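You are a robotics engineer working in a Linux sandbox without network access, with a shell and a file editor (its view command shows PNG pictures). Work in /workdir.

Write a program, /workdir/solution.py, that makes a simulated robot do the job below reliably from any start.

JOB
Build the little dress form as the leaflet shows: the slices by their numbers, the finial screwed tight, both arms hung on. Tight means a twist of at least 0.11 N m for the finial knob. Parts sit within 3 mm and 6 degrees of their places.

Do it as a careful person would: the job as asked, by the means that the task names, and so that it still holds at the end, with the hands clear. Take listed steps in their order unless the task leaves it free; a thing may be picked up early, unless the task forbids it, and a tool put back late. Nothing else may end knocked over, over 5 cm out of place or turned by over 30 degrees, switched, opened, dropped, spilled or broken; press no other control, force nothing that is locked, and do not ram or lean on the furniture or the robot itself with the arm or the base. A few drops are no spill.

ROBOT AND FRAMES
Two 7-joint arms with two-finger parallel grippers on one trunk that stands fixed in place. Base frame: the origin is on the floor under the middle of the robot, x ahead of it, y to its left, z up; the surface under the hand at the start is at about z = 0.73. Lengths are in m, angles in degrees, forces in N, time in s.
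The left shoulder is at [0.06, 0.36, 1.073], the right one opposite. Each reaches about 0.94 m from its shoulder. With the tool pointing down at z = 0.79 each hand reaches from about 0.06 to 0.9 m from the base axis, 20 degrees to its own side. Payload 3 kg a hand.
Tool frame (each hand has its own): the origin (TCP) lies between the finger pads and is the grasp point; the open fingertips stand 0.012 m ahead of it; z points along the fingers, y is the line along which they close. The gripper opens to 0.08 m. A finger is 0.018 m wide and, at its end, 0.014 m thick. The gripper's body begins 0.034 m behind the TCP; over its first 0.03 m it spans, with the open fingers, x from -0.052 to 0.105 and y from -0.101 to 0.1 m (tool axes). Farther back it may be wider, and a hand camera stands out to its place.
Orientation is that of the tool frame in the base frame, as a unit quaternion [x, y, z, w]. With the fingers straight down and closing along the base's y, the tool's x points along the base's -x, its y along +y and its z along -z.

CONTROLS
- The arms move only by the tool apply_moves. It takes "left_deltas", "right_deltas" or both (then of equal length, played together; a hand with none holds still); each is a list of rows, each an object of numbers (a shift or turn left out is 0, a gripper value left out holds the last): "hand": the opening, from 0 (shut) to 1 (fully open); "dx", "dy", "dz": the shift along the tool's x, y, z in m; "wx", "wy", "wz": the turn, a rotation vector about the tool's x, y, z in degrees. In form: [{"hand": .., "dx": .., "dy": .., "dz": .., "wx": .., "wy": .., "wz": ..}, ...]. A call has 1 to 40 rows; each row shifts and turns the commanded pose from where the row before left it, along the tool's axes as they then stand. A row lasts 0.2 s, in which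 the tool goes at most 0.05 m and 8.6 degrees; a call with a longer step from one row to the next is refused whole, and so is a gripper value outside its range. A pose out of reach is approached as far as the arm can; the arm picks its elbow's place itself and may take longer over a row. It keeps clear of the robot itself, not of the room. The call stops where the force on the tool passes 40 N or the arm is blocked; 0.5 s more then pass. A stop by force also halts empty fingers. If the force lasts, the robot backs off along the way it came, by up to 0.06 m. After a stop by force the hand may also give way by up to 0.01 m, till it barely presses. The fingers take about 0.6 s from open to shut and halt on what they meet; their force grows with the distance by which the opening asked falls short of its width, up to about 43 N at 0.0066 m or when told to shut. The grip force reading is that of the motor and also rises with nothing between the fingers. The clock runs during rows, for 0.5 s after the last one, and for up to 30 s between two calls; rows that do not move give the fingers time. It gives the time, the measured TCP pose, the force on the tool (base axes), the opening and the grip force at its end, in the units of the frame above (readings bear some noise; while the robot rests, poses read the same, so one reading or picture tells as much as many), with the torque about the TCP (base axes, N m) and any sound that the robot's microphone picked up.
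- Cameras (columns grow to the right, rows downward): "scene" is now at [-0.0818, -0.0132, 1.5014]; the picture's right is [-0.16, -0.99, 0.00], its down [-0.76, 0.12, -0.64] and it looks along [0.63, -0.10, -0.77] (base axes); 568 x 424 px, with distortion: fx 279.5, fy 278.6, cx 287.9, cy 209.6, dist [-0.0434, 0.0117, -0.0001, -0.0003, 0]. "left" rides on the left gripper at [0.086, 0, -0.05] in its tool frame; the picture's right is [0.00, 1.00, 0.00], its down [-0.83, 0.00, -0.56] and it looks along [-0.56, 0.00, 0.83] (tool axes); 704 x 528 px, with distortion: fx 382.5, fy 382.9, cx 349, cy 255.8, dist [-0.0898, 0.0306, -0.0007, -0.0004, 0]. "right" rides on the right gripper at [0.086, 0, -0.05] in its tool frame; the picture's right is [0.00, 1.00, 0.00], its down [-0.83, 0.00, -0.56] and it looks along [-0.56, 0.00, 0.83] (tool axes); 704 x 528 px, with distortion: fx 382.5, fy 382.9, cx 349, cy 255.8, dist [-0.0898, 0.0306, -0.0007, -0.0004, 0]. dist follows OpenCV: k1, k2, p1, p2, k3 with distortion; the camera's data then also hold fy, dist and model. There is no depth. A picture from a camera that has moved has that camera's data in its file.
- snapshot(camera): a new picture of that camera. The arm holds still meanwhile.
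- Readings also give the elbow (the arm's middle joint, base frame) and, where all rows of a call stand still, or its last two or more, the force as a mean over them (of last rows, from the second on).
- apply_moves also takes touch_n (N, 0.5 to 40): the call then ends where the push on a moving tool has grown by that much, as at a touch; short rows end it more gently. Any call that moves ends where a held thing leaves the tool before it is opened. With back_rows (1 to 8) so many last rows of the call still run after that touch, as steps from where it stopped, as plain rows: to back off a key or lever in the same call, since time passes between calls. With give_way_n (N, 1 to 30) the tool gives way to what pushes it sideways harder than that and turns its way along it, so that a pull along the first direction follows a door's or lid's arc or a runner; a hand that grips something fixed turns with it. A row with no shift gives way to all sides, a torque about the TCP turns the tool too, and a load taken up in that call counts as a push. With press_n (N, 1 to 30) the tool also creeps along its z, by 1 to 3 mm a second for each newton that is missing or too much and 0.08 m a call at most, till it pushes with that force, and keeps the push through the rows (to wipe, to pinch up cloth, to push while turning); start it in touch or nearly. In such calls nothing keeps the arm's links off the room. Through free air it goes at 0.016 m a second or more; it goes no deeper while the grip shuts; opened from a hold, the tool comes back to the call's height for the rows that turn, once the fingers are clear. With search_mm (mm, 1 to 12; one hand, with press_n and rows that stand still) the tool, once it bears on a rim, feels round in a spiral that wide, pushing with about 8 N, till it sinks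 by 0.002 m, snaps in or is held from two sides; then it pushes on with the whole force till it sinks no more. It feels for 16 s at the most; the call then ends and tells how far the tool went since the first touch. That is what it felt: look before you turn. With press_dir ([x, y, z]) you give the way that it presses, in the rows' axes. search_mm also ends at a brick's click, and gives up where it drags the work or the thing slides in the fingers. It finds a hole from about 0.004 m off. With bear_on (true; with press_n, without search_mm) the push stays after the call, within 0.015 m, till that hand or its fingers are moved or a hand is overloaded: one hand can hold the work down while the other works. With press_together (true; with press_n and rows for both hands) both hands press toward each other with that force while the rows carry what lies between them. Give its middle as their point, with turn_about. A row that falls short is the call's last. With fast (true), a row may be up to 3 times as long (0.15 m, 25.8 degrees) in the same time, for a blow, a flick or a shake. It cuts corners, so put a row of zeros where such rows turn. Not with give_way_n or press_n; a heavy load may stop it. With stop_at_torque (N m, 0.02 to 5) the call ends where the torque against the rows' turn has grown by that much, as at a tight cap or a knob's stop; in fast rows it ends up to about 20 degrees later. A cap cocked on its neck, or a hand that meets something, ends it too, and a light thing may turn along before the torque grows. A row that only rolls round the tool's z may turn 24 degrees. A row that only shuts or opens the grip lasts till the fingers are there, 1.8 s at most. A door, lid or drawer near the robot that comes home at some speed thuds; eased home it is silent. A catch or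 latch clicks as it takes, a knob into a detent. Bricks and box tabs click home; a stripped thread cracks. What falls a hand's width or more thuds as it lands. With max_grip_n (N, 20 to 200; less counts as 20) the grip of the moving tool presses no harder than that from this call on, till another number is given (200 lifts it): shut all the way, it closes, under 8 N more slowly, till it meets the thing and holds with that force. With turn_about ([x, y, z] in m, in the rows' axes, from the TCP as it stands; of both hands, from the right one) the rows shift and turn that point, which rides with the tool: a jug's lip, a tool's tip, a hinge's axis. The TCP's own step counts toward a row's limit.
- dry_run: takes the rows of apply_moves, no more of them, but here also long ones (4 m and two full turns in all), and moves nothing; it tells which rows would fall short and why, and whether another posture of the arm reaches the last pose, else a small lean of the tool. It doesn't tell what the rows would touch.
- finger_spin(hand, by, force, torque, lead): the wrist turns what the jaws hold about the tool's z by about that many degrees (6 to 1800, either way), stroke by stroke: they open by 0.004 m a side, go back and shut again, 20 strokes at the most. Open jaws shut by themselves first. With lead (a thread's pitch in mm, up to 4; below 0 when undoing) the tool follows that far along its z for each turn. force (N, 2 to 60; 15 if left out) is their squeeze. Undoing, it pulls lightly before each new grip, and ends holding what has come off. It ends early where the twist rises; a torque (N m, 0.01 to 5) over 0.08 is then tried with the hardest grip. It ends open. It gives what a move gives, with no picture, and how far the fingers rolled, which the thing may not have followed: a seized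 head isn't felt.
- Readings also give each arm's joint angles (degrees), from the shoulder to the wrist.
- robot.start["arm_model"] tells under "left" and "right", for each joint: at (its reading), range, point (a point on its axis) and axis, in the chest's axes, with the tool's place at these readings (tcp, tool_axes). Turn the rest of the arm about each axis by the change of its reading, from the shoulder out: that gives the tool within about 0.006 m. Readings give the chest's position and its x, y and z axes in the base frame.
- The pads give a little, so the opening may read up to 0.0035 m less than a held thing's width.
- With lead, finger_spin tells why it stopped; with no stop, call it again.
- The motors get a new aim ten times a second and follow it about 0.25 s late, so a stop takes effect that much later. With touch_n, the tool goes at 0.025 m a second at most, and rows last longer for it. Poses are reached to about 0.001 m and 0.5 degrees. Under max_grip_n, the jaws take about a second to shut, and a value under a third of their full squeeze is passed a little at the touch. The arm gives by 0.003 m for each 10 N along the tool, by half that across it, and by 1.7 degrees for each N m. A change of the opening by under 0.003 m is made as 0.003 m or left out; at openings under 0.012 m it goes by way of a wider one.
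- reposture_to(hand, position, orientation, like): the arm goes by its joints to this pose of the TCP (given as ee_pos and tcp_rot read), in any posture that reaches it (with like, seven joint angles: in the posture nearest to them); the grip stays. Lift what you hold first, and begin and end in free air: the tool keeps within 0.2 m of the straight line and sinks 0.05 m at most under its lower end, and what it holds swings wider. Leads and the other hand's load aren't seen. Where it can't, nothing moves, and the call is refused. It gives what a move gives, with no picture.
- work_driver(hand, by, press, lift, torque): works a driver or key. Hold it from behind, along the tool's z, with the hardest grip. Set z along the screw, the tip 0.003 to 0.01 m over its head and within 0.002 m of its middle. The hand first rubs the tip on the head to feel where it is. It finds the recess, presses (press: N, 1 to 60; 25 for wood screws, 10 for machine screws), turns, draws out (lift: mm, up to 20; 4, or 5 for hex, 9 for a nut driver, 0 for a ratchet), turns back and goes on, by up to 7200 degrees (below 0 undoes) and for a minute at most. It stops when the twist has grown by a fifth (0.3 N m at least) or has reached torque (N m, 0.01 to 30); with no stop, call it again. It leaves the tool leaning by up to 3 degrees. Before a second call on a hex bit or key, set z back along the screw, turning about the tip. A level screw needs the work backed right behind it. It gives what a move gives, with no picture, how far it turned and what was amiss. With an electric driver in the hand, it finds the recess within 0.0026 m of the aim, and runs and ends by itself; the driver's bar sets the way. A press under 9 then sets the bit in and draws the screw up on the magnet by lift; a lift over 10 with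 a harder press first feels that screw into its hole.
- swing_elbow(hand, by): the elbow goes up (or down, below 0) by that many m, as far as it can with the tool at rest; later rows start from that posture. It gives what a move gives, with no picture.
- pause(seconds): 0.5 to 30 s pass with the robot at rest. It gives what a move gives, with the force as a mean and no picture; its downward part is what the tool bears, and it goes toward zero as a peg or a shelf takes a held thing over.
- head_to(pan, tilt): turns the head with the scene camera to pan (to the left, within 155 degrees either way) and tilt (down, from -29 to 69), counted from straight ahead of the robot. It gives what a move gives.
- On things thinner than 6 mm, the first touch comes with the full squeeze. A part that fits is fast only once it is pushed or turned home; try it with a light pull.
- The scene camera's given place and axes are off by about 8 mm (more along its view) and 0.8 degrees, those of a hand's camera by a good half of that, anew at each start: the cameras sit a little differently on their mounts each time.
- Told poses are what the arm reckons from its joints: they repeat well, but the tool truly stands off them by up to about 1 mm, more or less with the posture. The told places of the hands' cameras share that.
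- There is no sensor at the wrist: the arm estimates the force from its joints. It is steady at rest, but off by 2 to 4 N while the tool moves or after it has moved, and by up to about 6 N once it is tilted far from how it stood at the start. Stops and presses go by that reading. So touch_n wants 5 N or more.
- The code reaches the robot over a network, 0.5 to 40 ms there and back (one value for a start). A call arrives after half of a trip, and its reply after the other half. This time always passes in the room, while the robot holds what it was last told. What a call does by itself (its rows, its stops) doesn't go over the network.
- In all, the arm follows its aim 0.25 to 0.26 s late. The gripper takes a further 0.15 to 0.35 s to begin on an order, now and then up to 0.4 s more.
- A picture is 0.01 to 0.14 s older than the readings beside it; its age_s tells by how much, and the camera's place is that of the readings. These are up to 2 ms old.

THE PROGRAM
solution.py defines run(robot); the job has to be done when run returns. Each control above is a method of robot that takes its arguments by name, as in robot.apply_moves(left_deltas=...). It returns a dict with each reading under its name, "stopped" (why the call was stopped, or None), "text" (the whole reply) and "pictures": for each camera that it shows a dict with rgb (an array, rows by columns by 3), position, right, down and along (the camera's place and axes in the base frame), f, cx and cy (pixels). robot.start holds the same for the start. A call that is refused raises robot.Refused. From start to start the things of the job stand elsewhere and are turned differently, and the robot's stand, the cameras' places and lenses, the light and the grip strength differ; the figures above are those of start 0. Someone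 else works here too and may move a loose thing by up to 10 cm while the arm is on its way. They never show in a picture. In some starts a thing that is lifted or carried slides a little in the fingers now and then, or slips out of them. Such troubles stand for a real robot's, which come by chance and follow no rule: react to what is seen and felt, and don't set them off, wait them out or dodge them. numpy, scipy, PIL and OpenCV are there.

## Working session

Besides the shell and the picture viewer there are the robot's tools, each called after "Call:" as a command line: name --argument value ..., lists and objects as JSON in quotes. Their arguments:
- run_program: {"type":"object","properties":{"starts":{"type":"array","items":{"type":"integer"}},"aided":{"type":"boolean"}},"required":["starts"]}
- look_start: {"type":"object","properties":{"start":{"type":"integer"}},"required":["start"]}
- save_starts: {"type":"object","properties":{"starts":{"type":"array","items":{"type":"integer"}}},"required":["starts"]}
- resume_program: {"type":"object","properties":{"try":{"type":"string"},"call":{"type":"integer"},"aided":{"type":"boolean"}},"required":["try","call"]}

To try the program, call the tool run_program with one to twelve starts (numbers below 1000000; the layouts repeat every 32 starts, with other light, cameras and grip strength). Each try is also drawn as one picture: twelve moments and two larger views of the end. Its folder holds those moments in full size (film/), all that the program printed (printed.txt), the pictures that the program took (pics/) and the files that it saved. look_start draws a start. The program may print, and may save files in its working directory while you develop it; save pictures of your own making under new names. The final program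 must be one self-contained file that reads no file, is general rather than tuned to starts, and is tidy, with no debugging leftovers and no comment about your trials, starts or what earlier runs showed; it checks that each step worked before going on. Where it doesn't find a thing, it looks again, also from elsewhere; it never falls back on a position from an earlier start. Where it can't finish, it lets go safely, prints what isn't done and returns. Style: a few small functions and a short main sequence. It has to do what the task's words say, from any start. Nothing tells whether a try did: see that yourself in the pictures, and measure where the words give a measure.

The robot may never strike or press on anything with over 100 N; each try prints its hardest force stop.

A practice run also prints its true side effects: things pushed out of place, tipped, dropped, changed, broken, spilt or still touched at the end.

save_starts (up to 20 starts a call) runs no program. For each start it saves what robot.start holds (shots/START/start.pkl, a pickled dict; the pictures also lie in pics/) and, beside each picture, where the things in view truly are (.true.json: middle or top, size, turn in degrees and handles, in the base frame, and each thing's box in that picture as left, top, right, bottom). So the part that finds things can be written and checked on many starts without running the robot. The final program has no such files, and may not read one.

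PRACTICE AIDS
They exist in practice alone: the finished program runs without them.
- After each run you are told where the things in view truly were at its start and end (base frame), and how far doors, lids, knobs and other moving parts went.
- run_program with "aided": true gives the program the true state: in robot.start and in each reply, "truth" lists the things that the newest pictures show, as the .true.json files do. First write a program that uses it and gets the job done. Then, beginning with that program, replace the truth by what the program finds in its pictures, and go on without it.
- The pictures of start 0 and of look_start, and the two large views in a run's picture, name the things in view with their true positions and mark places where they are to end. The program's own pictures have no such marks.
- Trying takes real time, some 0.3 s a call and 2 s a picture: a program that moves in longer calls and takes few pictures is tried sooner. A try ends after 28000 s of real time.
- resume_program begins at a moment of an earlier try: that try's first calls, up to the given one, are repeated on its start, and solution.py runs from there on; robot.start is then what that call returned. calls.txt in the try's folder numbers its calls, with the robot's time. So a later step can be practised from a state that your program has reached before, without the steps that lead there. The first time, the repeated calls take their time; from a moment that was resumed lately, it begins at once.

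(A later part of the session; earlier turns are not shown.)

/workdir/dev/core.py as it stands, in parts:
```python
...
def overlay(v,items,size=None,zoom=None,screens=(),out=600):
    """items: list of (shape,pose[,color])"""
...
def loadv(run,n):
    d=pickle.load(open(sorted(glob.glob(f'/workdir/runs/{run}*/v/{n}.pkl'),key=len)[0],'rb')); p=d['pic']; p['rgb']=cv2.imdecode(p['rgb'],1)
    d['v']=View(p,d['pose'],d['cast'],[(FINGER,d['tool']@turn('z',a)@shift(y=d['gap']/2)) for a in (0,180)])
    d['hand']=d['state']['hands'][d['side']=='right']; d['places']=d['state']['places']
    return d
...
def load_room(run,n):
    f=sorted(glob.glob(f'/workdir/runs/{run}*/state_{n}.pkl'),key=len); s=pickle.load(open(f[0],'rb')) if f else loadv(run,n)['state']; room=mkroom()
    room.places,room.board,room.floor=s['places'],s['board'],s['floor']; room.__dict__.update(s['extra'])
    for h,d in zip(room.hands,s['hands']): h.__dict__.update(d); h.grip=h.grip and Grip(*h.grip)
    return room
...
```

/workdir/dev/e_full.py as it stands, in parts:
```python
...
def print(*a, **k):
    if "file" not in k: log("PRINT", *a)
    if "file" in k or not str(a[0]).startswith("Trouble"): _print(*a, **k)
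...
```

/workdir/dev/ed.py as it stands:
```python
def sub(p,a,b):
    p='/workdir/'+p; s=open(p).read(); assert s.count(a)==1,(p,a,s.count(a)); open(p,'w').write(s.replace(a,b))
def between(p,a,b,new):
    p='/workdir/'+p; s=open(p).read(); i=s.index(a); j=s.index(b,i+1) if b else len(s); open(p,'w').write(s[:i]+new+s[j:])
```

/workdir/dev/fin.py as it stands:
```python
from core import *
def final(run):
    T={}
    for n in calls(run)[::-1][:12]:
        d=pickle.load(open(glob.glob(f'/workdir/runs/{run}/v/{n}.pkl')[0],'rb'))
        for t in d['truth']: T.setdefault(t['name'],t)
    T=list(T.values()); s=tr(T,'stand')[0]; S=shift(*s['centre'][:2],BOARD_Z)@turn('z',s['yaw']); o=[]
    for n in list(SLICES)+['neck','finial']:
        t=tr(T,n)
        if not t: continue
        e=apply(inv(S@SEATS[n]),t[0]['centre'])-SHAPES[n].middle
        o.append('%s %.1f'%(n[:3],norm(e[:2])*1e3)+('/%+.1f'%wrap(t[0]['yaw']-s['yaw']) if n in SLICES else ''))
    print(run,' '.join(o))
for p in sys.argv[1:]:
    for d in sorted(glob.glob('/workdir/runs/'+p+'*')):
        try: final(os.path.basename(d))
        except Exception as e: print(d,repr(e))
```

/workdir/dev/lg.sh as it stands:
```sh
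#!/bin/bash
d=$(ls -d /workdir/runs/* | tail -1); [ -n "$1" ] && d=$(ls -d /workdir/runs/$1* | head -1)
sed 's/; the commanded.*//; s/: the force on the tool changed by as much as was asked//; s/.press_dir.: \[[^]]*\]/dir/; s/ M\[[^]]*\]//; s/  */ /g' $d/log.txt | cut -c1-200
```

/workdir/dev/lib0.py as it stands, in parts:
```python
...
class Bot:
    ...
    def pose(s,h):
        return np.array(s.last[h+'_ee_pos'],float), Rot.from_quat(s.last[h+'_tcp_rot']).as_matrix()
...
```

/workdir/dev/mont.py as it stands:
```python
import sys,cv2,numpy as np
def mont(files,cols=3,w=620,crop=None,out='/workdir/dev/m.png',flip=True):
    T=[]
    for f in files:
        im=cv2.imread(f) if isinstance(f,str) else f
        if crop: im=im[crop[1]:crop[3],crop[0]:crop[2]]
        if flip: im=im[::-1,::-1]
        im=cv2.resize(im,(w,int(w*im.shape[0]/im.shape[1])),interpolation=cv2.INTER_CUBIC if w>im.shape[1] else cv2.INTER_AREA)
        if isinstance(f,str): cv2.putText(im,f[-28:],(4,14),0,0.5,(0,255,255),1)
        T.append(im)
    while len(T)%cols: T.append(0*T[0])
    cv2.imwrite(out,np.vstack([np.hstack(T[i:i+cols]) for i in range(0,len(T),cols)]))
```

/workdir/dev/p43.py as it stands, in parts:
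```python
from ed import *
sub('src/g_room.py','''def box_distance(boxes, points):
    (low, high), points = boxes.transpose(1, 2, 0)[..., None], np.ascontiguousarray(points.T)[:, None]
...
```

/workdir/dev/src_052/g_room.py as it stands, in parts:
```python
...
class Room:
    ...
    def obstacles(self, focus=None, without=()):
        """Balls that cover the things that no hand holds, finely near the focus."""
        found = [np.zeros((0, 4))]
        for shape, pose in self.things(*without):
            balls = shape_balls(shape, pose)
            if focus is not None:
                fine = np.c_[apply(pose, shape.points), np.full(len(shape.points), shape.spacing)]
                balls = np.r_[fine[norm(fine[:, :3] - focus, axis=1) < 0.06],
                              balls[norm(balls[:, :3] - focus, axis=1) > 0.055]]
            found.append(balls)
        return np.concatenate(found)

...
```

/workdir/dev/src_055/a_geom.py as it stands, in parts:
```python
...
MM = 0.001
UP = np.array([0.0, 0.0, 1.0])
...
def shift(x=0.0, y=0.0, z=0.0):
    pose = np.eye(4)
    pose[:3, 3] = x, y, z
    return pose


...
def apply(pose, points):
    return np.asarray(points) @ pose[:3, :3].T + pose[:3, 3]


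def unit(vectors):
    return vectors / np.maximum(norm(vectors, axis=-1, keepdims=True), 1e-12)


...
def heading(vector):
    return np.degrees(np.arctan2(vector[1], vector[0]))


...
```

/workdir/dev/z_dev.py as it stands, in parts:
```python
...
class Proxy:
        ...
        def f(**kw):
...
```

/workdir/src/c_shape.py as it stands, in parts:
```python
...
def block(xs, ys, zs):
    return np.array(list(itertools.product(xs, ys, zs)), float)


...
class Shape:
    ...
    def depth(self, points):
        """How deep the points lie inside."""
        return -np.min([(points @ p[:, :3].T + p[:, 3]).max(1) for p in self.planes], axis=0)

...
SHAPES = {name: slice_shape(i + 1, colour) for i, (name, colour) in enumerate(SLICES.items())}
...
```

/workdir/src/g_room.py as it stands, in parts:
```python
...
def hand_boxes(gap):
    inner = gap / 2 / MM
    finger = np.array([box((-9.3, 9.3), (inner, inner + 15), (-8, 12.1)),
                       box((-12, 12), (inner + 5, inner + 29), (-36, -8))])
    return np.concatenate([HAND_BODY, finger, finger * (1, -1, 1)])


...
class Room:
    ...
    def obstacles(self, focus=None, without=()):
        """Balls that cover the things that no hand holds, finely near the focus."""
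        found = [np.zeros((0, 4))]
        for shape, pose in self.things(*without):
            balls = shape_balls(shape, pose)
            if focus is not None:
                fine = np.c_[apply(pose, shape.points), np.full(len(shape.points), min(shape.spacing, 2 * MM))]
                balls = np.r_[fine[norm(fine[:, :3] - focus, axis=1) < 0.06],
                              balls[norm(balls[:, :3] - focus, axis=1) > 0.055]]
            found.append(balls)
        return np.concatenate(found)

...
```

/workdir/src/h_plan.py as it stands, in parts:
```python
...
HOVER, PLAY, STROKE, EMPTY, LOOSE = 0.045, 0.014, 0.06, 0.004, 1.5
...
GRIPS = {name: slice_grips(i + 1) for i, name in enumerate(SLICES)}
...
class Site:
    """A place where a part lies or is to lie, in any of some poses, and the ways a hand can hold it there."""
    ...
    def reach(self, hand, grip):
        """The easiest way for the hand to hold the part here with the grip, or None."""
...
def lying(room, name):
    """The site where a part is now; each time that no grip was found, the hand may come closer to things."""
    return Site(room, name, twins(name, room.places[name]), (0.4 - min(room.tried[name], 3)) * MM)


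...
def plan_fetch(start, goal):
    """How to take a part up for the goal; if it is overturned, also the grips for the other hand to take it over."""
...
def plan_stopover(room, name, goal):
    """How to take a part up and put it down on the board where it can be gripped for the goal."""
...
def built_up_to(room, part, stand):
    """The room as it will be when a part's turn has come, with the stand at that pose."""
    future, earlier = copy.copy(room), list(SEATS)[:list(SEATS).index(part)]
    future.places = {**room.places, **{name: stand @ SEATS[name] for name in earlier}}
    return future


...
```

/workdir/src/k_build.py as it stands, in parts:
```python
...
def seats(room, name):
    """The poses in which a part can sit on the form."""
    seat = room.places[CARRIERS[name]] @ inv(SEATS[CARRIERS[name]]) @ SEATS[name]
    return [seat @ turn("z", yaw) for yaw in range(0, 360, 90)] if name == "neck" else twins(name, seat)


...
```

```bash
cd /workdir/dev; python3 fin.py 056 | cut -c1-200; cd ../runs; for r in 056_*; do echo -n "${r: -3} "; grep -E "SLACK|STEP.*(arm|straight)" $r/log.txt | sed -E 's/^\[[0-9]+\] //; s/SLACK //; s/\(array\(\[([^]]*)\]\), (np.float64\()?([-0-9.]+)\)+/\3/; s/STEP \[.(mounting the )?([a-z]+).*/|\2:/' | tr '\n' ' '; echo; grep -E "FINIAL|PRINT|REFUSED|ASSUME" $r/log.txt | cut -c1-150 | tr '\n' ';'; echo; done
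```

```text
056_start172 hem 0.2/+1.0 hip 0.2/+0.0 bel 0.8/+0.0 wai 0.7/+0.0 mid 1.0/+1.0 rib 0.6/+1.0 bus 0.4/+1.0 sho 0.8/+0.0 nec 1.4 fin 1.4
056_start173 hem 0.9/+0.0 hip 0.7/-1.0 bel 0.4/-1.0 wai 0.7/-2.0 mid 0.3/-1.0 rib 0.5/+0.0 bus 0.8/+0.0 sho 0.9/-1.0 nec 0.0 fin 0.0
056_start174 hem 0.8/+0.0 hip 0.8/-2.0 bel 0.7/-2.0 wai 0.3/-1.0 mid 0.8/-1.0 rib 1.0/+1.0 bus 1.3/+1.0 sho 1.5/+0.0 nec 1.4 fin 2.2
056_start175 hem 0.5/+1.0 hip 0.5/-1.0 bel 1.0/-1.0 wai 1.0/-1.0 mid 1.0/-2.0 rib 1.0/-1.0 bus 0.0/+0.0 sho 1.1/-1.0 nec 1.4 fin 1.4
056_start181 hem 0.6/+0.0 hip 0.6/-1.0 bel 0.6/-2.0 wai 0.9/-2.0 mid 1.4/-1.0 rib 0.9/+0.0 bus 0.9/+0.0 sho 0.5/-1.0 nec 1.0 fin 1.0
056_start183 hem 0.1/+1.0 hip 1.0/-1.0 bel 0.4/-1.0 wai 0.7/+0.0 mid 0.2/+1.0 rib 0.3/+2.0 bus 0.3/+1.0 sho 0.7/+0.0 nec 1.0 fin 1.0
056_start185 hem 0.3/+0.0 hip 0.8/-1.0 bel 0.6/-1.0 wai 0.6/-2.0 mid 0.7/-1.0 rib 0.4/+0.0 bus 0.4/+0.0 sho 0.8/+1.0 nec 0.0 fin 1.0
056_start196 hem 0.5/+2.0 hip 0.7/+1.0 bel 0.6/+1.0 wai 0.9/+2.0 mid 0.8/+4.0 rib 0.6/+3.0 bus 0.6/+2.0 sho 1.5/+2.0 nec 1.4 fin 1.4
056_start197 hem 0.6/+1.0 hip 0.6/-1.0 bel 0.4/-1.0 wai 0.4/-1.0 mid 0.3/+0.0 rib 0.6/+1.0 bus 0.6/+1.0 sho 1.3/+1.0 nec 1.0 fin 1.0
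056_start198 hem 0.5/+0.0 hip 0.5/-1.0 bel 1.1/-1.0 wai 0.9/-1.0 mid 0.8/+0.0 rib 0.3/+2.0 bus 0.7/+2.0 sho 1.1/+1.0 nec 1.0 fin 1.0
056_start199 hem 0.5/+0.0 hip 0.5/-1.0 bel 1.1/-2.0 wai 1.4/-1.0 mid 1.2/-1.0 rib 1.2/+0.0 bus 1.2/+1.0 sho 0.5/-1.0 nec 1.0 fin 1.0
056_start201 hem 0.4/+0.0 hip 0.4/-1.0 bel 0.5/-2.0 wai 1.0/-1.0 mid 0.8/+0.0 rib 0.5/+1.0 bus 0.5/+1.0 sho 0.5/-1.0 nec 0.0 fin 0.0
172 |first: 14.4 None |second: 1.1 1.3 None |straightening: None 
[466] FINIAL0 [-0.4 -0.3  0.3] slant 60;[467] FINIAL1 [-1.  -1.4 -0.2];[618] PRINT The dress form is built.;
173 |first: 14.5 None |second: None |straightening: 1.6 1.9 1.3 1.8 None 
[435] PRINT Trouble: the neck's socket is not seen;[565] FINIAL0 [ 0.2 -0.   0. ] slant 50;[566] FINIAL1 [-0.3  1.  -1.3];[734] PRINT The dress form is built.;
174 |first: 14.9 None |second: None |straightening: 2.1 1.5 1.6 1.8 1.5 -1.3 
[464] FINIAL0 [-0.4 -0.5  0.5] slant 61;[465] FINIAL1 [-1.6  0.6 -1. ];[525] REFUSED reposture_to it found no way there; nothing moved;[525] REFUSED reposture_to it found no way there; nothing moved;[539] REFUSED reposture_to it found no way there; nothing moved;[636] PRINT The dress form is built.;
175 |first: 14.5 1.8 2.2 2.0 None |second: None |straightening: None 
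[464] FINIAL0 [ 0.3 -0.1  0.5] slant 40;[465] FINIAL1 [-0.8  0.7 -0.9];[616] PRINT The dress form is built.;
181 |first: 14.6 None |second: None |straightening: -1.1 None 
[417] PRINT Trouble: the neck did not go into its place;[541] FINIAL0 [-0.2 -0.1  0.3] slant 50;[542] FINIAL1 [-0.4  1.  -1.1];[698] PRINT The dress form is built.;
183 |first: 14.3 None |second: None |straightening: None 
[466] FINIAL0 [0.1 0.2 0.6] slant 39;[467] FINIAL1 [-0.5 -0.8 -0.7];[611] PRINT The dress form is built.;
185 |first: 15.5 None |second: None |straightening: 1.7 2.6 2.6 1.3 None 
[94] PRINT Trouble: the fingers met something;[104] PRINT Trouble: the fingers met something;[131] REFUSED reposture_to it found no way there; nothing moved;[131] REFUSED reposture_to it found no way there; nothing moved;[536] FINIAL0 [0.  0.3 0.6] slant 50;[537] FINIAL1 [-1.1  1.1 -0.2];[695] PRINT The dress form is built.;
196 |first: 14.7 2.8 2.5 2.4 1.9 None |second: None |straightening: -1.3 None 
[437] ASSUME FAIL from [27.  52.1 21.8 52.7 16.  49.3 12.7] want [23.4 52.1 39.2 62.1 34.9 13.9 38.1] got [28.4 53.6 22.4 49.7 19.2 47.9 21.6] stopped;[437] PRINT Trouble: the left arm did not get to its posture;[566] FINIAL0 [ 0.  -0.3  0.9] slant 50;[567] FINIAL1 [-1.2 -0.9 -0.2];[740] PRINT The dress form is built.;
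197 |first: 14.4 None |second: -2.1 1.9 1.3 1.3 2.3 None |straightening: -2.3 -2.9 None 
[63] PRINT Trouble: the stand is not in the fingers;[299] ASSUME FAIL from [-22.2  31.6  10.5  94.7   8.5  57.3  -3.1] want [  27.1   23.     0.2   98.9   -0.    58.7 -130.1] got [  6.4  29.6   4.2  91.;[299] PRINT Trouble: the left arm did not get to its posture;[522] REFUSED reposture_to it found no way there; nothing moved;[534] FINIAL0 [-0.1 -0.2  0.1] slant 50;[535] FINIAL1 [-1.4  0.3 -1.4];[711] PRINT The dress form is built.;
198 |first: 15.7 None |second: None |straightening: None 
[64] ASSUME FAIL from [ 22.8  24.7   1.7 119.3  -1.1  36.1 -69.6] want [ 42.2  18.5   0.4 118.3   0.   43.2 -52. ] got [ 34.5  20.1   2.2 118.2   0.2 ;[64] PRINT Trouble: the left arm did not get to its posture;[122] ASSUME FAIL from [ 42.   25.6 -19.7 134.8  -5.7   9.3  44.9] want [ 48.6  30.1 -22.5 129.9  24.2  12.   96.8] got [ 46.1  29.  -21.  129.7  20.8;[122] PRINT Trouble: the left arm did not get to its posture;[167] PRINT Trouble: the hem did not go into its place;[227] ASSUME FAIL from [-19.6   7.5   0.1 142.6   0.7  30.2 -14.5] want [ 11.9  11.9  -0.2 132.5   0.4  36.  -78. ] got [-14.8   8.2   1.1 140.7   0.6;[227] PRINT Trouble: the left arm did not get to its posture;[416] PRINT Trouble: the midriff is not seen on the form;[647] FINIAL0 [ 0.4 -0.4  0.2] slant 50;[648] FINIAL1 [-1.  -1.  -1.5];[711] REFUSED reposture_to it found no way there; nothing moved;[712] REFUSED reposture_to it found no way there; nothing moved;[713] REFUSED reposture_to it found no way there; nothing moved;[714] REFUSED reposture_to it found no way there; nothing moved;[768] REFUSED reposture_to it found no way there; nothing moved;[769] REFUSED reposture_to it found no way there; nothing moved;[798] PRINT The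 dress form is built.;
199 |first: 14.7 3.3 None |second: None |straightening: None 
[472] FINIAL0 [ 0.6 -0.4  3.1] slant 78;[473] FINIAL1 [ 4.5 -0.7 -1.4];[620] PRINT The dress form is built.;
201 |first: 15.0 1.5 None |second: None |straightening: None 
[473] FINIAL0 [ 0.3 -0.2 -1.9] slant 83;[474] FINIAL1 [-0.7  0.8 -3.2];[625] PRINT The dress form is built.;
```

View /workdir/runs/056_start198/film.png

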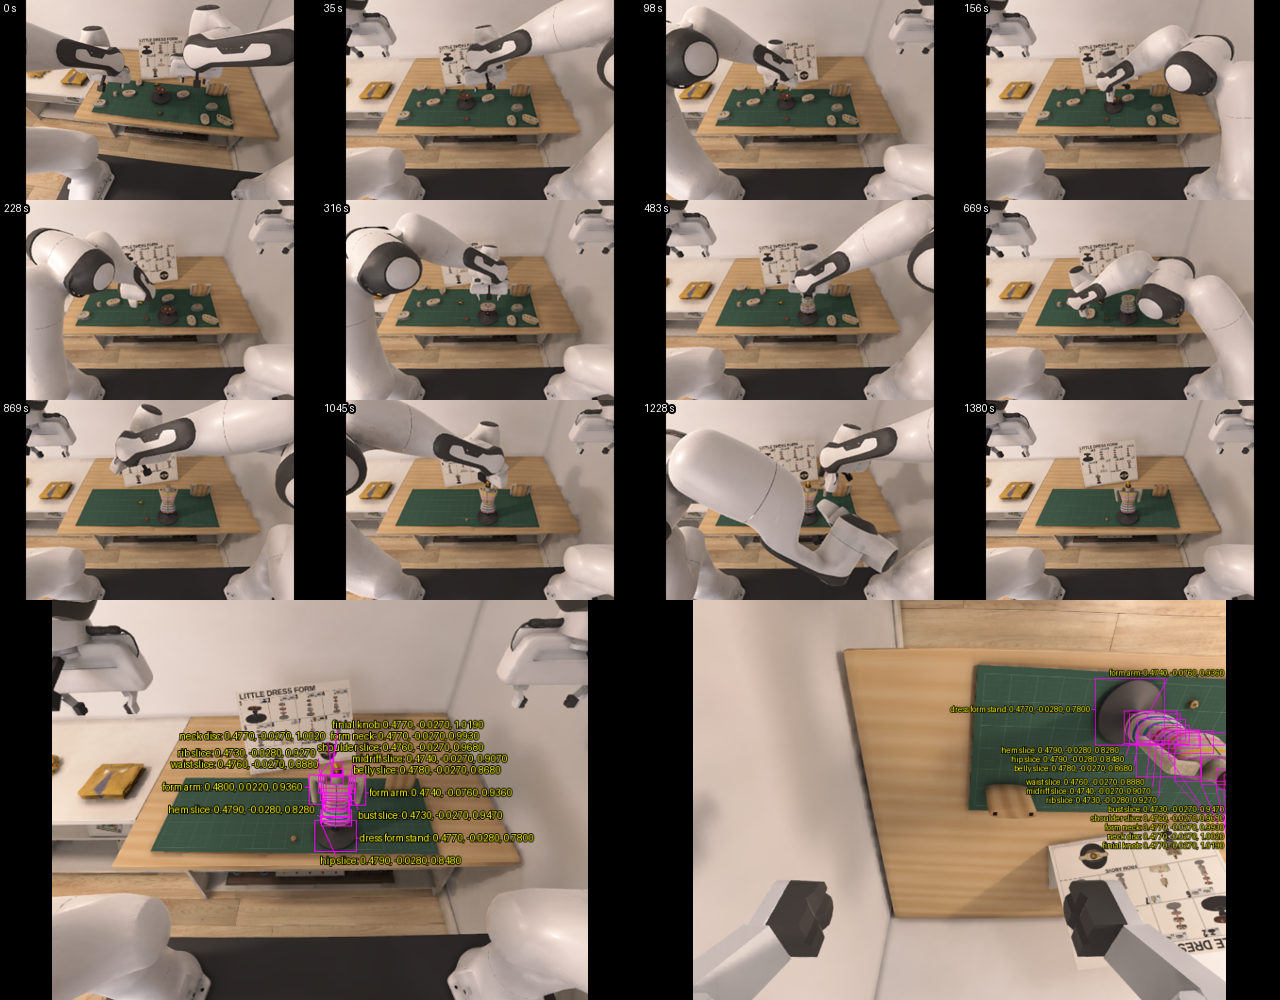

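```bash
cd /workdir/dev; cat L.sh; f(){ awk -v a=$2 -v b=$3 -F'[][]' '$2>=a && $2<=b' ../runs/$1/log.txt | grep -v "judge" | cut -c1-${4:-200}; }; echo 197; f 056_start197 52 72; echo 185; f 056_start185 86 116
```

```text
#!/bin/bash
cd /workdir/dev; ./lg.sh $1 | awk -F'[][]' -v a=$2 -v b=$3 '$2>=a && $2<=b' | grep -v "travel\|fingers 8" | cut -c1-${4:-170}
197
[52] TAKE stand left w55 tilt -0 cost 0.01
[54]   travel l [ 23.  38.   0.  96.   0.  46. -93.] dq 0.3 t 134
[57]   fingers 69 {} F[ 0.6 -0.6  0.6] M[0.15 0.12 0.02] gap 69.0/0
[58]   move l {} err [ 0.08 -0.19  0.49  0.03 -0.06 -0.16] F[ 0.2 -0.1 -0.4] M[ 0.13  0.06 -0.06] gap 69.0/0
[59]   move l {'touch_n': 8} err [-0.12 -0.39 -0.11  0.19 -0.1  -0.16] F[ 0.  -0.4  0. ] M[ 0.02 -0.06  0.08] gap 69.0/0
[60]   fingers 0 {'max_grip_n': 200} F[-1.  -0.1  0.9] M[-0.13 -0.51  0.1 ] gap 55.0/39
[61]    apply_moves stopped in row 5 (left hand): the held thing left the tool; the commanded pose is now the measured one
[61]   move l {} err [-0.22  0.31 -0.11 -0.06 -0.12 -0.16] F[0.1 0.4 0.4] M[-0.08 -0.02 -0.01] gap 0.0/0
[63]   hold [ 0.45  0.25 -0.1   0.1  -0.16 -0.16]
[63] PRINT Trouble: the stand is not in the fingers
[64]   fingers 0 {} F[-0.1 -0.3  0.5] M[-0.04 -0.11  0.1 ] gap 0.0/30
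[65] HUNT stand
[67]   travel l [ 27.  30.  -6.  96.  -5.  59. -49.] dq 0.4 t 150
[70]   travel l [19. 30.  6. 96.  5. 59. 49.] dq 0.3 t 154
185
[86]   travel r [ -4. -42.   0. 130.   0.  92.  -4.] dq 0.3 t 190
[88]   travel l [13. 58.  9. 77. 98. -1. 72.] dq 1.1 t 195
[91]   fingers 43 {} F[ 1.4  1.2 -1. ] M[-0.01  0.16 -0.22] gap 42.9/0
[92]   move l {} err [-0.08 -0.63 -0.22 -0.01  0.11 -0.1 ] F[ 2.2  1.8 -0.9] M[-0.05  0.15 -0.31] gap 42.9/0
[93]    apply_moves stopped in row 5 (left hand): the force on the tool changed by as much as was asked; the commanded pose now lies on the row's line, as far along as the tool got
[93]   move l {'touch_n': 8} err [ 0.22 -0.73  7.78  0.08 -0.17 -0.16] F[ 0.8 -0.1 -1.6] M[ 0.    0.06 -0.05] gap 42.9/0
[94]   move l {} err [ 0.32  0.67 -0.02  0.15 -0.18 -0.01] F[ 0.8 -0.1 -1.7] M[-0.04  0.01 -0.08] gap 42.9/0
[94] PRINT Trouble: the fingers met something
[96] TAKE finial left w29 tilt 45 cost 5.44
[98]   travel l [12. 58. 12. 77. 97. -2. 71.] dq 1.1 t 217
[101]   fingers 43 {} F[ 0.8 -0.1 -1.6] M[-0.05  0.05 -0.1 ] gap 42.9/0
[102]   move l {} err [ 0.32  0.46 -0.04  0.08 -0.17 -0.18] F[ 0.8 -0.1 -1.6] M[-0.05  0.06 -0.09] gap 42.9/0
[103]    apply_moves stopped in row 5 (left hand): the force on the tool changed by as much as was asked; the commanded pose now lies on the row's line, as far along as the tool got
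[103]   move l {'touch_n': 8} err [ 1.42 -0.24  6.96  0.34 -0.7  -0.14] F[1.3 1.7 0.6] M[ 0.13  0.05 -0.14] gap 42.9/0
[104]   move l {} err [-0.38  0.16 -0.44 -0.3   0.18  0.  ] F[-0.2  1.5 -0.3] M[-0.06  0.17 -0.39] gap 42.9/0
[104] PRINT Trouble: the fingers met something
[109]   travel l [ -4. -42.   0. 130.   0.  92.  -4.] dq 0.3 t 233
[111]   travel r [ 36.  27.  -2. 101.  10.  58.  46.] dq 0.4 t 236
[114]   travel r [ 30.  27.   2. 101. -10.  58. -46.] dq 0.8 t 240
[116] TAKE finial left w29 tilt 45 cost 5.43
```

```bash
cd /workdir/dev; f(){ awk -v a=$2 -v b=$3 -F'[][]' '$2>=a && $2<=b' ../runs/$1/log.txt | grep -v "judge" | cut -c1-${4:-200}; }; f 056_start185 116 150;  grep -E "^\[(90|100|120)\]" ../runs/056_start185/log.txt | head -40 | cut -c1-150 | sort -k4 -r | head -12; grep -E "^\[(8[0-9])\].*(TAKE|STEP)" ../runs/056_start185/log.txt; cat pv.py; python3 pv.py 056_start185:90,056_start185:100
```

```text
[116] TAKE finial left w29 tilt 45 cost 5.43
[119]   travel r [ -4. -42.   0. 130.   0.  92.  -4.] dq 0.4 t 257
[121]   travel l [12. 58. 12. 77. 97. -2. 71.] dq 0.7 t 261
[124]   fingers 43 {} F[ 0.4 -0.2 -0.6] M[ 0.05  0.17 -0.05] gap 42.9/0
[125]   move l {} err [-0.13  0.29 -0.13  0.02 -0.15 -0.21] F[ 0.4  0.  -0.7] M[ 0.04  0.19 -0.08] gap 42.9/0
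[126]   move l {'touch_n': 8} err [ 0.97  0.49  4.37  0.26 -0.57 -0.07] F[-1.8  2.   6.1] M[ 0.2  -0.13 -0.15] gap 42.7/0
[127]   fingers 0 {'max_grip_n': 30} F[ 1.9 -0.7  0.2] M[ 0.27  0.38 -0.05] gap 28.6/30
[128]   move l {} err [-0.33  0.19  0.57  0.07 -0.01  0.06] F[ 0.4  0.7 -1.1] M[ 0.31  0.06 -0.22] gap 28.6/30
[130]   refit finial 0.70 s 1.011 [-0.77 -0.22  0.69 -0.45  0.4   0.21] T [ 0.2  0.5 -0.4] yaw 179.1 tilt 89.4/90
[130]   hold [ 0.1   0.44 -0.73 -0.09 -0.08 -0.2 ]
[130] PUT [0.53 0.17 0.75] left w29 tilt -15 cost 3.58
[131] REFUSED reposture_to it found no way there; nothing moved
[131] REFUSED reposture_to it found no way there; nothing moved
[135]   travel l [-17.  27.  34. 137.  -0.  17. -77.] dq 0.9 t 282
[137]   refit finial 0.69 s 1.009 [ 0.11  0.5   0.31 -0.14 -0.28  0.22] T [ 0.3 -1.2 -0.3] yaw 4.7 tilt 89.6/90
[137]   hold [ 0.1   0.49 -0.84 -0.17 -0.09 -0.18]
[138]   move l {} err [-0.32  0.12 -0.12 -0.05 -0.14  0.06] F[-1.4  1.6 -1.5] M[-0.06 -0.05  0.  ] gap 28.6/30
[139]    apply_moves stopped in row 3 (left hand): the force on the tool changed by as much as was asked; the commanded pose now lies on the row's line, as far along as the tool got
[139]   move l {'touch_n': 6} err [-0.22  0.42  0.78 -0.05 -0.14  0.06] F[-1.4 -0.6 -1.1] M[0.24 0.06 0.03] gap 28.6/30
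[140]   fingers 43 {} F[-1.6 -0.7 -1.3] M[0.24 0.06 0.02] gap 42.4/0
[141]   move l {} err [ 0.98  0.22 -0.92 -0.04 -0.13  0.14] F[-0.3  0.9 -1.4] M[-0.01  0.14 -0.07] gap 42.4/0
[144] MARK done real 791
[144] STEP ['mounting the hem'] t 291
[144] TAKE hem right w57 tilt 0 cost 0.52
[147]   travel l [ -4. -42.   0. 130.   0.  92.  -4.] dq 0.3 t 297
[149]   travel r [  22.   57.   -0.   72.    0.   52. -146.] dq 0.2 t 303
[100]   judge finial 0.75 [-0.    0.01 -0.07 -0.01  0.    0.  ] T [-0.1 -0.1  0.2] yaw -65.7 tilt 90.0/90
[100]   judge finial 0.74 [-0.01  0.22 -0.05 -0.05  0.    0.02] T [-0.1 -0.1  0.1] yaw -69.2 tilt 89.9/90
[90]   judge finial 0.73 [-0.77 -0.74 -0.06 -0.07  0.01 -0.47] T [-0.1 -0.4  0. ] yaw -78.6 tilt 89.9/90
[90]   judge finial 0.73 [-0.01  0.01 -0.09 -0.01  0.   -0.09] T [-0.1 -0.4  0.2] yaw -72.9 tilt 90.0/90
[90]   judge finial 0.69 [-0.12 -0.17 -0.39  0.09 -0.03  1.35] T [-0.2 -0.5 -0.1] yaw -88.2 tilt 77.6/90
[90]   judge finial 0.55 [ 0.43 -0.07 -0.28  0.05 -0.03  6.21] T [ 0.4 -0.4 -0. ] yaw 80.4 tilt 90.1/90
[90]   judge finial 0.46 [ 0.34 -0.25 -0.65  0.05 -0.    6.12] T [ 0.3 -0.6 -0.4] yaw -103.5 tilt 77.5/90
[90]   judge finial 0.41 [-0.61 -2.16 -0.55  0.07  0.08 -1.47] T [-0.3 -2.8  3.1] yaw -90.9 tilt 0.1/90
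[90]   judge finial 0.39 [-0.88 -0.09 -0.51 -0.06  0.   -1.52] T [-0.9 -0.5 -0.2] yaw -71.0 tilt 77.4/90
[90]   judge finial 0.38 [-0.82  0.1  -0.34 -0.03  0.01 -4.43] T [-0.9 -0.3 -0.1] yaw -84.4 tilt 90.0/90
[90]   judge finial 0.38 [ 1.07 -0.73 -0.45  0.05 -0.14  0.16] T [ 1.  -1.1 -0.2] yaw 45.3 tilt 90.1/90
[90]   judge finial 0.35 [-1.42  0.27 -0.36 -0.   -0.   -3.38] T [-1.5 -0.1 -0.1] yaw 14.5 tilt 90.0/90
[83] STEP ['making room around the stand'] t 174
[83] TAKE finial left w29 tilt 45 cost 5.42
from core import *
ims=[]
for a in sys.argv[1:]:
    run,ns=a.split(':')
    for n in ns.split(','):
        d=loadv(run,int(n)); im=np.ascontiguousarray(d['v'].rgb[...,::-1]).astype(np.uint8); cv2.putText(im,n+' '+d['side'],(8,30),0,1,(255,255,255),2); ims.append(im)
mont(ims,min(3,len(ims)),600)Traceback (most recent call last):
  File "/workdir/dev/pv.py", line 4, in <module>
    run,ns=a.split(':')
    ^^^^^^
ValueError: too many values to unpack (expected 2)
```

```bash
cd /workdir/dev; python3 pv.py 056_start185:90,100,123
```

```text
(no output)
```

View /workdir/dev/m.png

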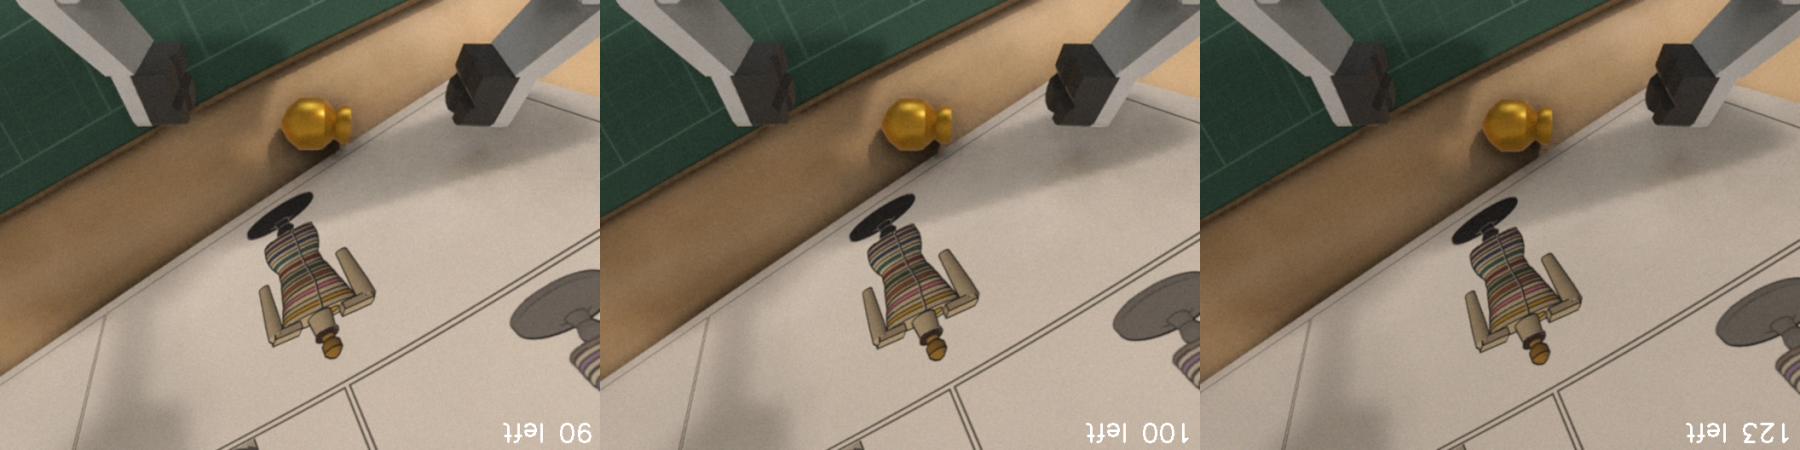

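```bash
cd /workdir/runs; ls -d *start25 *start57 *start89 *start121 *start153 2>/dev/null | tr '\n' ' '; grep -E "PRINT|TAKE finial" 052_start121/log.txt | cut -c1-120; grep -h "met something" 05*/log.txt | wc -l; grep -l "met something" 04*/log.txt 05*/log.txt | tr '\n' ' '; cd ../dev; cat > t114.py <<'EOF'
from core import *
d=loadv('056_start185',100); room=load_room('056_start185',100); L=room.places['leaflet']
print([ (t['centre'],t['yaw'],t['size']) for t in d['truth'] if 'leaf' in t['name']], apply(L,SHAPES['leaflet'].middle), heading(L[:3,0]))
for h in room.hands: h.joints=h.rest
S=lying(room,'finial'); h=room.hands[0]
pts=np.concatenate([block(*np.linspace(*c,12).T) for c in hand_boxes(.043)])
out=[]
for g in GRIPS['finial']:
    r=S.reach(h,g)
    if r:
        T=r.pose@g.pose; pts=np.concatenate([block(*np.linspace(*c,12).T) for c in hand_boxes(g.width+PLAY)])
        out.append((round(r.cost+g.cost,2),round(g.width*1e3),round(1e3*SHAPES['leaflet'].depth(apply(inv(L)@T,pts)).max(),1),T[:3,2].round(2),T[:3,1].round(2),round(T[2,3],4)))
for o in sorted(out,key=lambda o:o[0])[:25]: print(*o)
print(len(out))
cv2.imwrite('m.png',overlay(d['v'],[(SHAPES['leaflet'],L),(SHAPES['finial'],room.places['finial'])],out=900))
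EOF
python3 t114.py
```

```text
007_start25 036_start25 037_start25 052_start121 [335] PRINT Trouble: the bust did not go into its place
[391] PRINT Trouble: the shoulder is not in the fingers
[527] TAKE finial left w27 tilt -20 cost 6.37
[551] TAKE finial left w22 tilt 40 cost 2.06
[633] PRINT Trouble: the right arm did not get to its posture
[692] PRINT Trouble: the fingers met something
[847] PRINT The dress form is built.
3
043_start24/log.txt 048_start43/log.txt 052_start121/log.txt 056_start185/log.txt [([0.951, 0.05, 0.863], -81.0, [0.42, 0.193, 0.265])] [0.95 0.05 0.86] 8.760561602773127
5.44 29 1.2 [ 0.64 -0.29 -0.71] [-0.42 -0.91  0.  ] 0.7482
6.36 27 -1.1 [ 0.34 -0.06 -0.94] [ 0.17  0.99 -0.  ] 0.7487
6.39 27 -7.6 [ 0.34  0.03 -0.94] [-0.1  1.  -0. ] 0.7487
6.42 27 -4.3 [ 0.32  0.12 -0.94] [-0.35  0.94 -0.  ] 0.7487
6.79 27 -6.3 [ 0.6   0.22 -0.77] [ 0.35 -0.94  0.  ] 0.7473
6.81 27 -3.1 [ 0.63 -0.11 -0.77] [-0.17 -0.99  0.  ] 0.7473
6.86 27 -9.3 [ 0.64  0.06 -0.77] [ 0.1 -1.   0. ] 0.7473
7.28 27 -5.4 [ 0.34  0.03 -0.94] [-0.1  1.  -0. ] 0.7504
7.31 27 -1.0 [ 0.32  0.12 -0.94] [-0.35  0.94 -0.  ] 0.7504
7.47 27 -10.7 [ 0.13  0.1  -0.99] [-0.13  0.99  0.09] 0.7483
7.78 27 -5.8 [ 0.36 -0.   -0.93] [-0.13  0.99 -0.05] 0.7504
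7.8 27 0.1 [ 0.32  0.16 -0.94] [-0.37  0.93  0.04] 0.7504
7.92 27 -8.8 [ 0.64  0.06 -0.77] [ 0.1 -1.   0. ] 0.7505
8.0 27 -4.5 [ 0.6   0.22 -0.77] [ 0.35 -0.94  0.  ] 0.7505
8.03 27 -1.4 [ 0.63 -0.11 -0.77] [-0.17 -0.99  0.  ] 0.7505
15
```

View /workdir/dev/m.png

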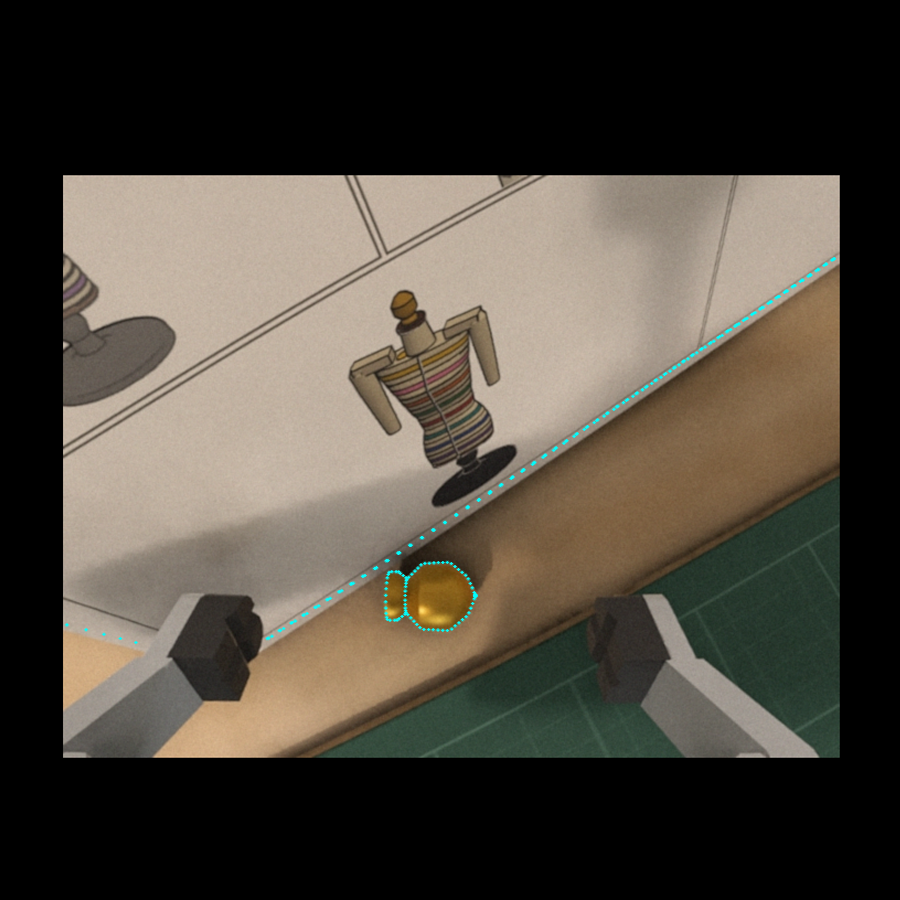

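```bash
cd /workdir/dev; cat > p47.py <<'EOF'
from ed import *
sub('src/g_room.py','np.full(len(shape.points), min(shape.spacing, 2 * MM))]','np.full(len(shape.points), shape.spacing)]')
EOF
python3 p47.py; python3 t114.py; cat > t115.py <<'EOF'
from core import *
for r,n in (('052_start121',527),('056_start185',83)):
    S=sorted(int(f.split('_')[-1][:-4]) for f in glob.glob(f'/workdir/runs/{r}/state_*.pkl'))
    for n in (S[1],):
        room=load_room(r,n); name='finial'; stand=room.places['stand']; fut=built_up_to(room,name,stand)
        for h in room.hands: h.joints=h.rest
        nearer = shift(*0.012 * (unit((room.places[name] - stand)[:3, 3]) + UP)) @ stand
        t0=time.time(); start, goal = lying(built_up_to(room, name, nearer), name), Site(fut, name, seats(fut, name))
        a=plan_fetch(start,goal); b=plan_stopover(room,name,goal); print(r,n,room.places[name][:3,3],bool(a),b and (b[0].grip.cost,b[0].grip.width,b[1].pose[:3,3]),time.time()-t0)
EOF
python3 t115.py
```

```text
[([0.951, 0.05, 0.863], -81.0, [0.42, 0.193, 0.265])] [0.95 0.05 0.86] 8.760561602773127
5.44 29 1.2 [ 0.64 -0.29 -0.71] [-0.42 -0.91  0.  ] 0.7482
6.39 27 -7.6 [ 0.34  0.03 -0.94] [-0.1  1.  -0. ] 0.7487
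6.42 27 -4.3 [ 0.32  0.12 -0.94] [-0.35  0.94 -0.  ] 0.7487
6.79 27 -6.3 [ 0.6   0.22 -0.77] [ 0.35 -0.94  0.  ] 0.7473
6.81 27 -3.1 [ 0.63 -0.11 -0.77] [-0.17 -0.99  0.  ] 0.7473
6.86 27 -9.3 [ 0.64  0.06 -0.77] [ 0.1 -1.   0. ] 0.7473
7.28 27 -5.4 [ 0.34  0.03 -0.94] [-0.1  1.  -0. ] 0.7504
7.31 27 -1.0 [ 0.32  0.12 -0.94] [-0.35  0.94 -0.  ] 0.7504
7.47 27 -10.7 [ 0.13  0.1  -0.99] [-0.13  0.99  0.09] 0.7483
7.78 27 -5.8 [ 0.36 -0.   -0.93] [-0.13  0.99 -0.05] 0.7504
7.8 27 0.1 [ 0.32  0.16 -0.94] [-0.37  0.93  0.04] 0.7504
7.92 27 -8.8 [ 0.64  0.06 -0.77] [ 0.1 -1.   0. ] 0.7505
8.03 27 -1.4 [ 0.63 -0.11 -0.77] [-0.17 -0.99  0.  ] 0.7505
13
052_start121 84 [0.83 0.18 0.74] False (5.416666666666667, 0.027, array([0.55, 0.16, 0.75])) 5.856282949447632
056_start185 83 [0.83 0.18 0.74] False (3.15, 0.029, array([0.53, 0.17, 0.75])) 7.520381450653076
```

```bash
cd /workdir/dev; f(){ awk -v a=$2 -v b=$3 -F'[][]' '$2>=a && $2<=b' ../runs/$1/log.txt | grep -v "judge\|travel\|  hold" | cut -c1-${4:-180}; }; echo 173; f 056_start173 415 445; echo 181; f 056_start181 395 430;  echo 198; f 056_start198 150 170; f 056_start198 405 425
```

```text
173
[417]   refit neck 0.72 s 0.906 [-0.02  0.27 -4.66  0.45 -0.17 21.06] T [-0.1  0.8 -0.8] yaw -72.6 tilt 0.4/0
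[418]   move r {} err [ 0.46 -0.29 -0.4  -0.18  0.01  0.08] F[ 0.5  0.  -1.8] M[ 0.11  0.02 -0.24] gap 25.5/28
[420]   refit neck 0.72 s 0.906 [-0.05 -0.03  0.01 -0.09 -0.02  0.22] T [ 0.2  0.8 -0.7] yaw -72.3 tilt 0.3/0
[421]   move r {} err [-0.2  -0.1   0.47 -0.25 -0.2   0.19] F[ 0.   0.5 -0.5] M[ 0.08  0.08 -0.17] gap 25.5/28
[423]   refit neck 0.51 s 0.905 [-0.06 -0.1   0.08 -0.03  0.    0.12] T [ 0.3  0.9 -0.1] yaw -72.5 tilt 0.3/0
[424]   move r {} err [-0.19 -0.15  0.6  -0.28 -0.19  0.3 ] F[-0.1  0.4 -0.6] M[ 0.09  0.09 -0.16] gap 25.5/28
[425]    apply_moves stopped in row 12 (right hand): the force on the tool changed by as much as was asked; the commanded pose now lies on the row's line, as far along as the tool 
[425]   move r {'touch_n': 6} err [ 0.31 -0.35 10.2  -0.28 -0.19  0.3 ] F[1.  0.  0.7] M[ 0.05  0.17 -0.01] gap 25.5/28
[426]    apply_moves the right tool went since the first touch: [-0.003, -0.0022, -0.0034]
[426]   move r {'press_n': 10, 'search_mm': 2} err [ 0.  0.  0. -0.  0.  0.] F[-2.2 -0.5  6.5] M[ 0.1  -0.11 -0.31] gap 25.8/28
[426] HEIGHT [-2.8 -2.4  4.1]
[427]   move r {} err [ 0.31  0.25 -2.8  -0.12  0.27  0.3 ] F[ 0.7 -0.7  0.5] M[ 0.14  0.21 -0.25] gap 25.8/28
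[435] PRINT Trouble: the neck's socket is not seen
[437]   fingers 0 {} F[ 1.  -0.2 -0.2] M[-0.28  0.19 -0.06] gap 25.8/28
[437] PUT [0.48 0.21 0.74] right w30 tilt -0 cost 0.01
[444]   refit neck 0.75 s 0.910 [-0.72 -1.14  1.4   5.81 -3.99  0.39] T [ 0.   0.4 -1. ] yaw -71.4 tilt 7.7/8
[445]   move r {} err [-0.24  0.1  -0.36 -0.    0.    0.1 ] F[-1.4 -0.5  0.3] M[ 0.15 -0.13 -0.15] gap 25.8/29
181
[401]   refit neck 0.71 s 0.891 [ -0.01   0.25  -2.95  -0.03  -0.05 -41.11] T [-0.3 -0.2  0.7] yaw 48.6 tilt 0.2/0
[402]   move r {} err [-0.63 -0.06 -0.11 -0.04 -0.05  0.07] F[-0.4 -1.4  1.8] M[ 0.   -0.21  0.06] gap 25.2/33
[404]   refit neck 0.70 s 0.892 [-0.03  0.03 -0.01  0.09  0.12 -0.07] T [-0.6  0.3  0.6] yaw 49.0 tilt 0.1/0
[405]   move r {} err [-0.31  0.27  0.52 -0.01  0.36 -0.32] F[ 0.8 -1.8  2.6] M[ 0.16 -0.05  0.2 ] gap 25.2/33
[407]   refit neck 0.61 s 0.893 [-0.07  0.02 -0.    0.14 -0.    0.21] T [-0.2  0.2  0.8] yaw 49.6 tilt 0.4/0
[408]   move r {} err [-0.41  0.3   0.73  0.1   0.36 -0.3 ] F[ 0.7 -1.6  2.7] M[ 0.15 -0.06  0.21] gap 25.2/33
[409]    apply_moves stopped in row 13 (right hand): the force on the tool changed by as much as was asked; the commanded pose now lies on the row's line, as far along as the tool 
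[409]   move r {'touch_n': 6} err [0.39 0.4  9.53 0.13 0.04 0.03] F[ 0.9 -1.1  6.3] M[-0.2   0.03  0.06] gap 25.2/32
[410]    apply_moves the right tool went since the first touch: [-0.0013, 0.0, -0.0048] | stopped in row 4 (right hand): it sank and bears again, or is held from two sides; the com
[410]   move r {'press_n': 10, 'search_mm': 2} err [ 0.  0.  0.  0. -0.  0.] F[0.  0.7 5.6] M[-0.32 -0.12  0.07] gap 26.3/33
[410] HEIGHT [-0.9  0.6  2.9]
[411]   fingers 44 {} F[-0.1 -0.3  1.6] M[-0.19 -0.13  0.04] gap 44.0/0
[412]   move r {} err [ 0.29 -0.2  -0.97  0.29  0.05  0.03] F[ 1.2 -0.2 -0.6] M[-0.06 -0.06 -0.15] gap 44.0/0
[417]   refit neck 0.53 s 1.000 [ -9.55   9.21   5.39 -19.42 -25.61  -7.93] T [-0.4 -0.   0. ] yaw 38.1 tilt 32.1/32
[417] SEATED neck False
[417] PRINT Trouble: the neck did not go into its place
[419] HUNT neck
[428]   refit neck 0.50 s 1.000 [ 0.86  0.75 -0.58 -1.03  0.52  2.82] T [ 0.5  0.7 -0.6] yaw 41.1 tilt 32.4/32
[428] TAKE neck left w30 tilt -32 cost 0.75
198
[150]   move l {} err [ 1.05 -0.08 -0.16 -0.2  -0.05  0.15] F[ 0.5  0.5 -1.5] M[ 0.    0.15 -0.08] gap 33.0/31
[152]   refit hem 0.51 s 0.919 [-0.45  0.1  -0.41  0.    0.33  0.09] T [-0.6  0.3 -0.9] yaw -0.2 tilt 0.4/1
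[153]   move l {} err [ 0.91 -0.02 -0.05 -0.28  0.03 -0.  ] F[0.1 1.  0.5] M[0.02 0.13 0.08] gap 33.0/31
[155]   refit hem 0.54 s 0.917 [-0.13  0.11 -0.15  0.09  0.13 -0.05] T [-1.2  0.4 -1.2] yaw 0.1 tilt 0.2/1
[156]   move l {} err [ 0.79 -0.01 -0.01 -0.22  0.09 -0.03] F[0.1 1.1 0.5] M[0.01 0.13 0.07] gap 33.0/31
[157]   move l {'touch_n': 6} err [ 1.19 -0.21  1.69 -0.11  0.09 -0.03] F[-0.2  0.9  4.7] M[0.09 0.02 0.13] gap 33.0/31
[158]   fingers 40 {} F[0.1 1.1 2.9] M[0.04 0.02 0.06] gap 39.1/0
[159]    apply_moves stopped in row 3 (left hand): the force on the tool changed by as much as was asked; the commanded pose now lies on the row's line, as far along as the tool go
[159]   move l {'touch_n': 7} err [ 0.99 -0.21  9.59 -0.11  0.09 -0.03] F[-0.1  0.6  2.5] M[ 0.03  0.06 -0.05] gap 39.1/0
[160]   move l {} err [ 0.   0.1 -0.6 -0.  -0.  -0. ] F[ 0.5  0.7 -0.7] M[ 0.04  0.06 -0.11] gap 39.1/0
[160] HEIGHT [ 1.  -0.1  9. ]
[161]   fingers 52 {} F[ 0.5  0.7 -0.6] M[ 0.03  0.08 -0.11] gap 51.0/0
[162]   move l {} err [-0.41  0.29 -0.61 -0.11  0.09 -0.03] F[ 0.2  0.1 -1.6] M[-0.04 -0.04 -0.33] gap 51.0/0
[167]   refit hem 0.63 s 1.000 [ 5.57 -0.72  4.94  1.28 13.72  2.23] T [-0.3 -0.2 -0.7] yaw 0.4 tilt 13.8/14
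[167] SEATED hem False
[167] PRINT Trouble: the hem did not go into its place
[169] HUNT hem
[405]   move l {'touch_n': 8} err [-0.16 -0.13 -0.04  0.06  0.01 -0.09] F[0.2 0.4 1.7] M[-0.04 -0.12  0.18] gap 52.1/0
[406]   fingers 0 {'max_grip_n': 30} F[0.1 0.5 1.8] M[-0.05 -0.12  0.19] gap 32.8/31
[407]   move l {} err [ 0.24 -0.13  0.46  0.06  0.01 -0.09] F[ 0.6  1.  -1.6] M[-0.12  0.05 -0.14] gap 32.8/31
[409]   refit rib 0.63 s 0.907 [ 0.5   0.15 -0.14  0.52  0.1  -0.02] T [ 0.1  0.6 -0.5] yaw -0.0 tilt 0.8/0
[413]   refit rib 0.62 s 0.910 [ 0.12  0.14 -0.07  0.36  0.03  0.25] T [ 0.5 -0.5 -0.4] yaw 0.0 tilt 0.2/1
[414]   move l {} err [ 0.34  0.1  -0.36 -0.12  0.06  0.08] F[-0.3  0.1 -0.5] M[-0.05 -0.15 -0.05] gap 32.8/31
[416]   refit rib 0.62 s 0.905 [-0.12  0.02  0.07 -0.43  0.14 -0.12] T [ 0.1  0.2 -0.3] yaw -0.2 tilt 0.5/1
[416] PRINT Trouble: the midriff is not seen on the form
[417]   fingers 0 {} F[-0.3  0.2 -0.4] M[-0.06 -0.15 -0.05] gap 32.8/31
[417] PUT [0.49 0.21 0.74] left w38 tilt -0 cost 0.30
[422]   refit rib 0.63 s 0.911 [-0.1   0.63 -0.63  3.11 -0.4  -0.73] T [-0.5  0.3 -0.6] yaw 0.4 tilt 2.9/2
[423]   move l {} err [0.4  0.58 0.15 0.22 0.17 0.19] F[ 0.4 -0.6 -0.4] M[ 0.13 -0.02 -0.04] gap 32.8/30
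[424]   move l {'touch_n': 6} err [-0.3   0.28  0.65  0.22  0.17  0.19] F[0.7 0.2 1.5] M[0.03 0.02 0.05] gap 32.8/31
[425]   fingers 52 {} F[0.8 0.2 0.8] M[-0.01  0.06  0.06] gap 51.9/0
```

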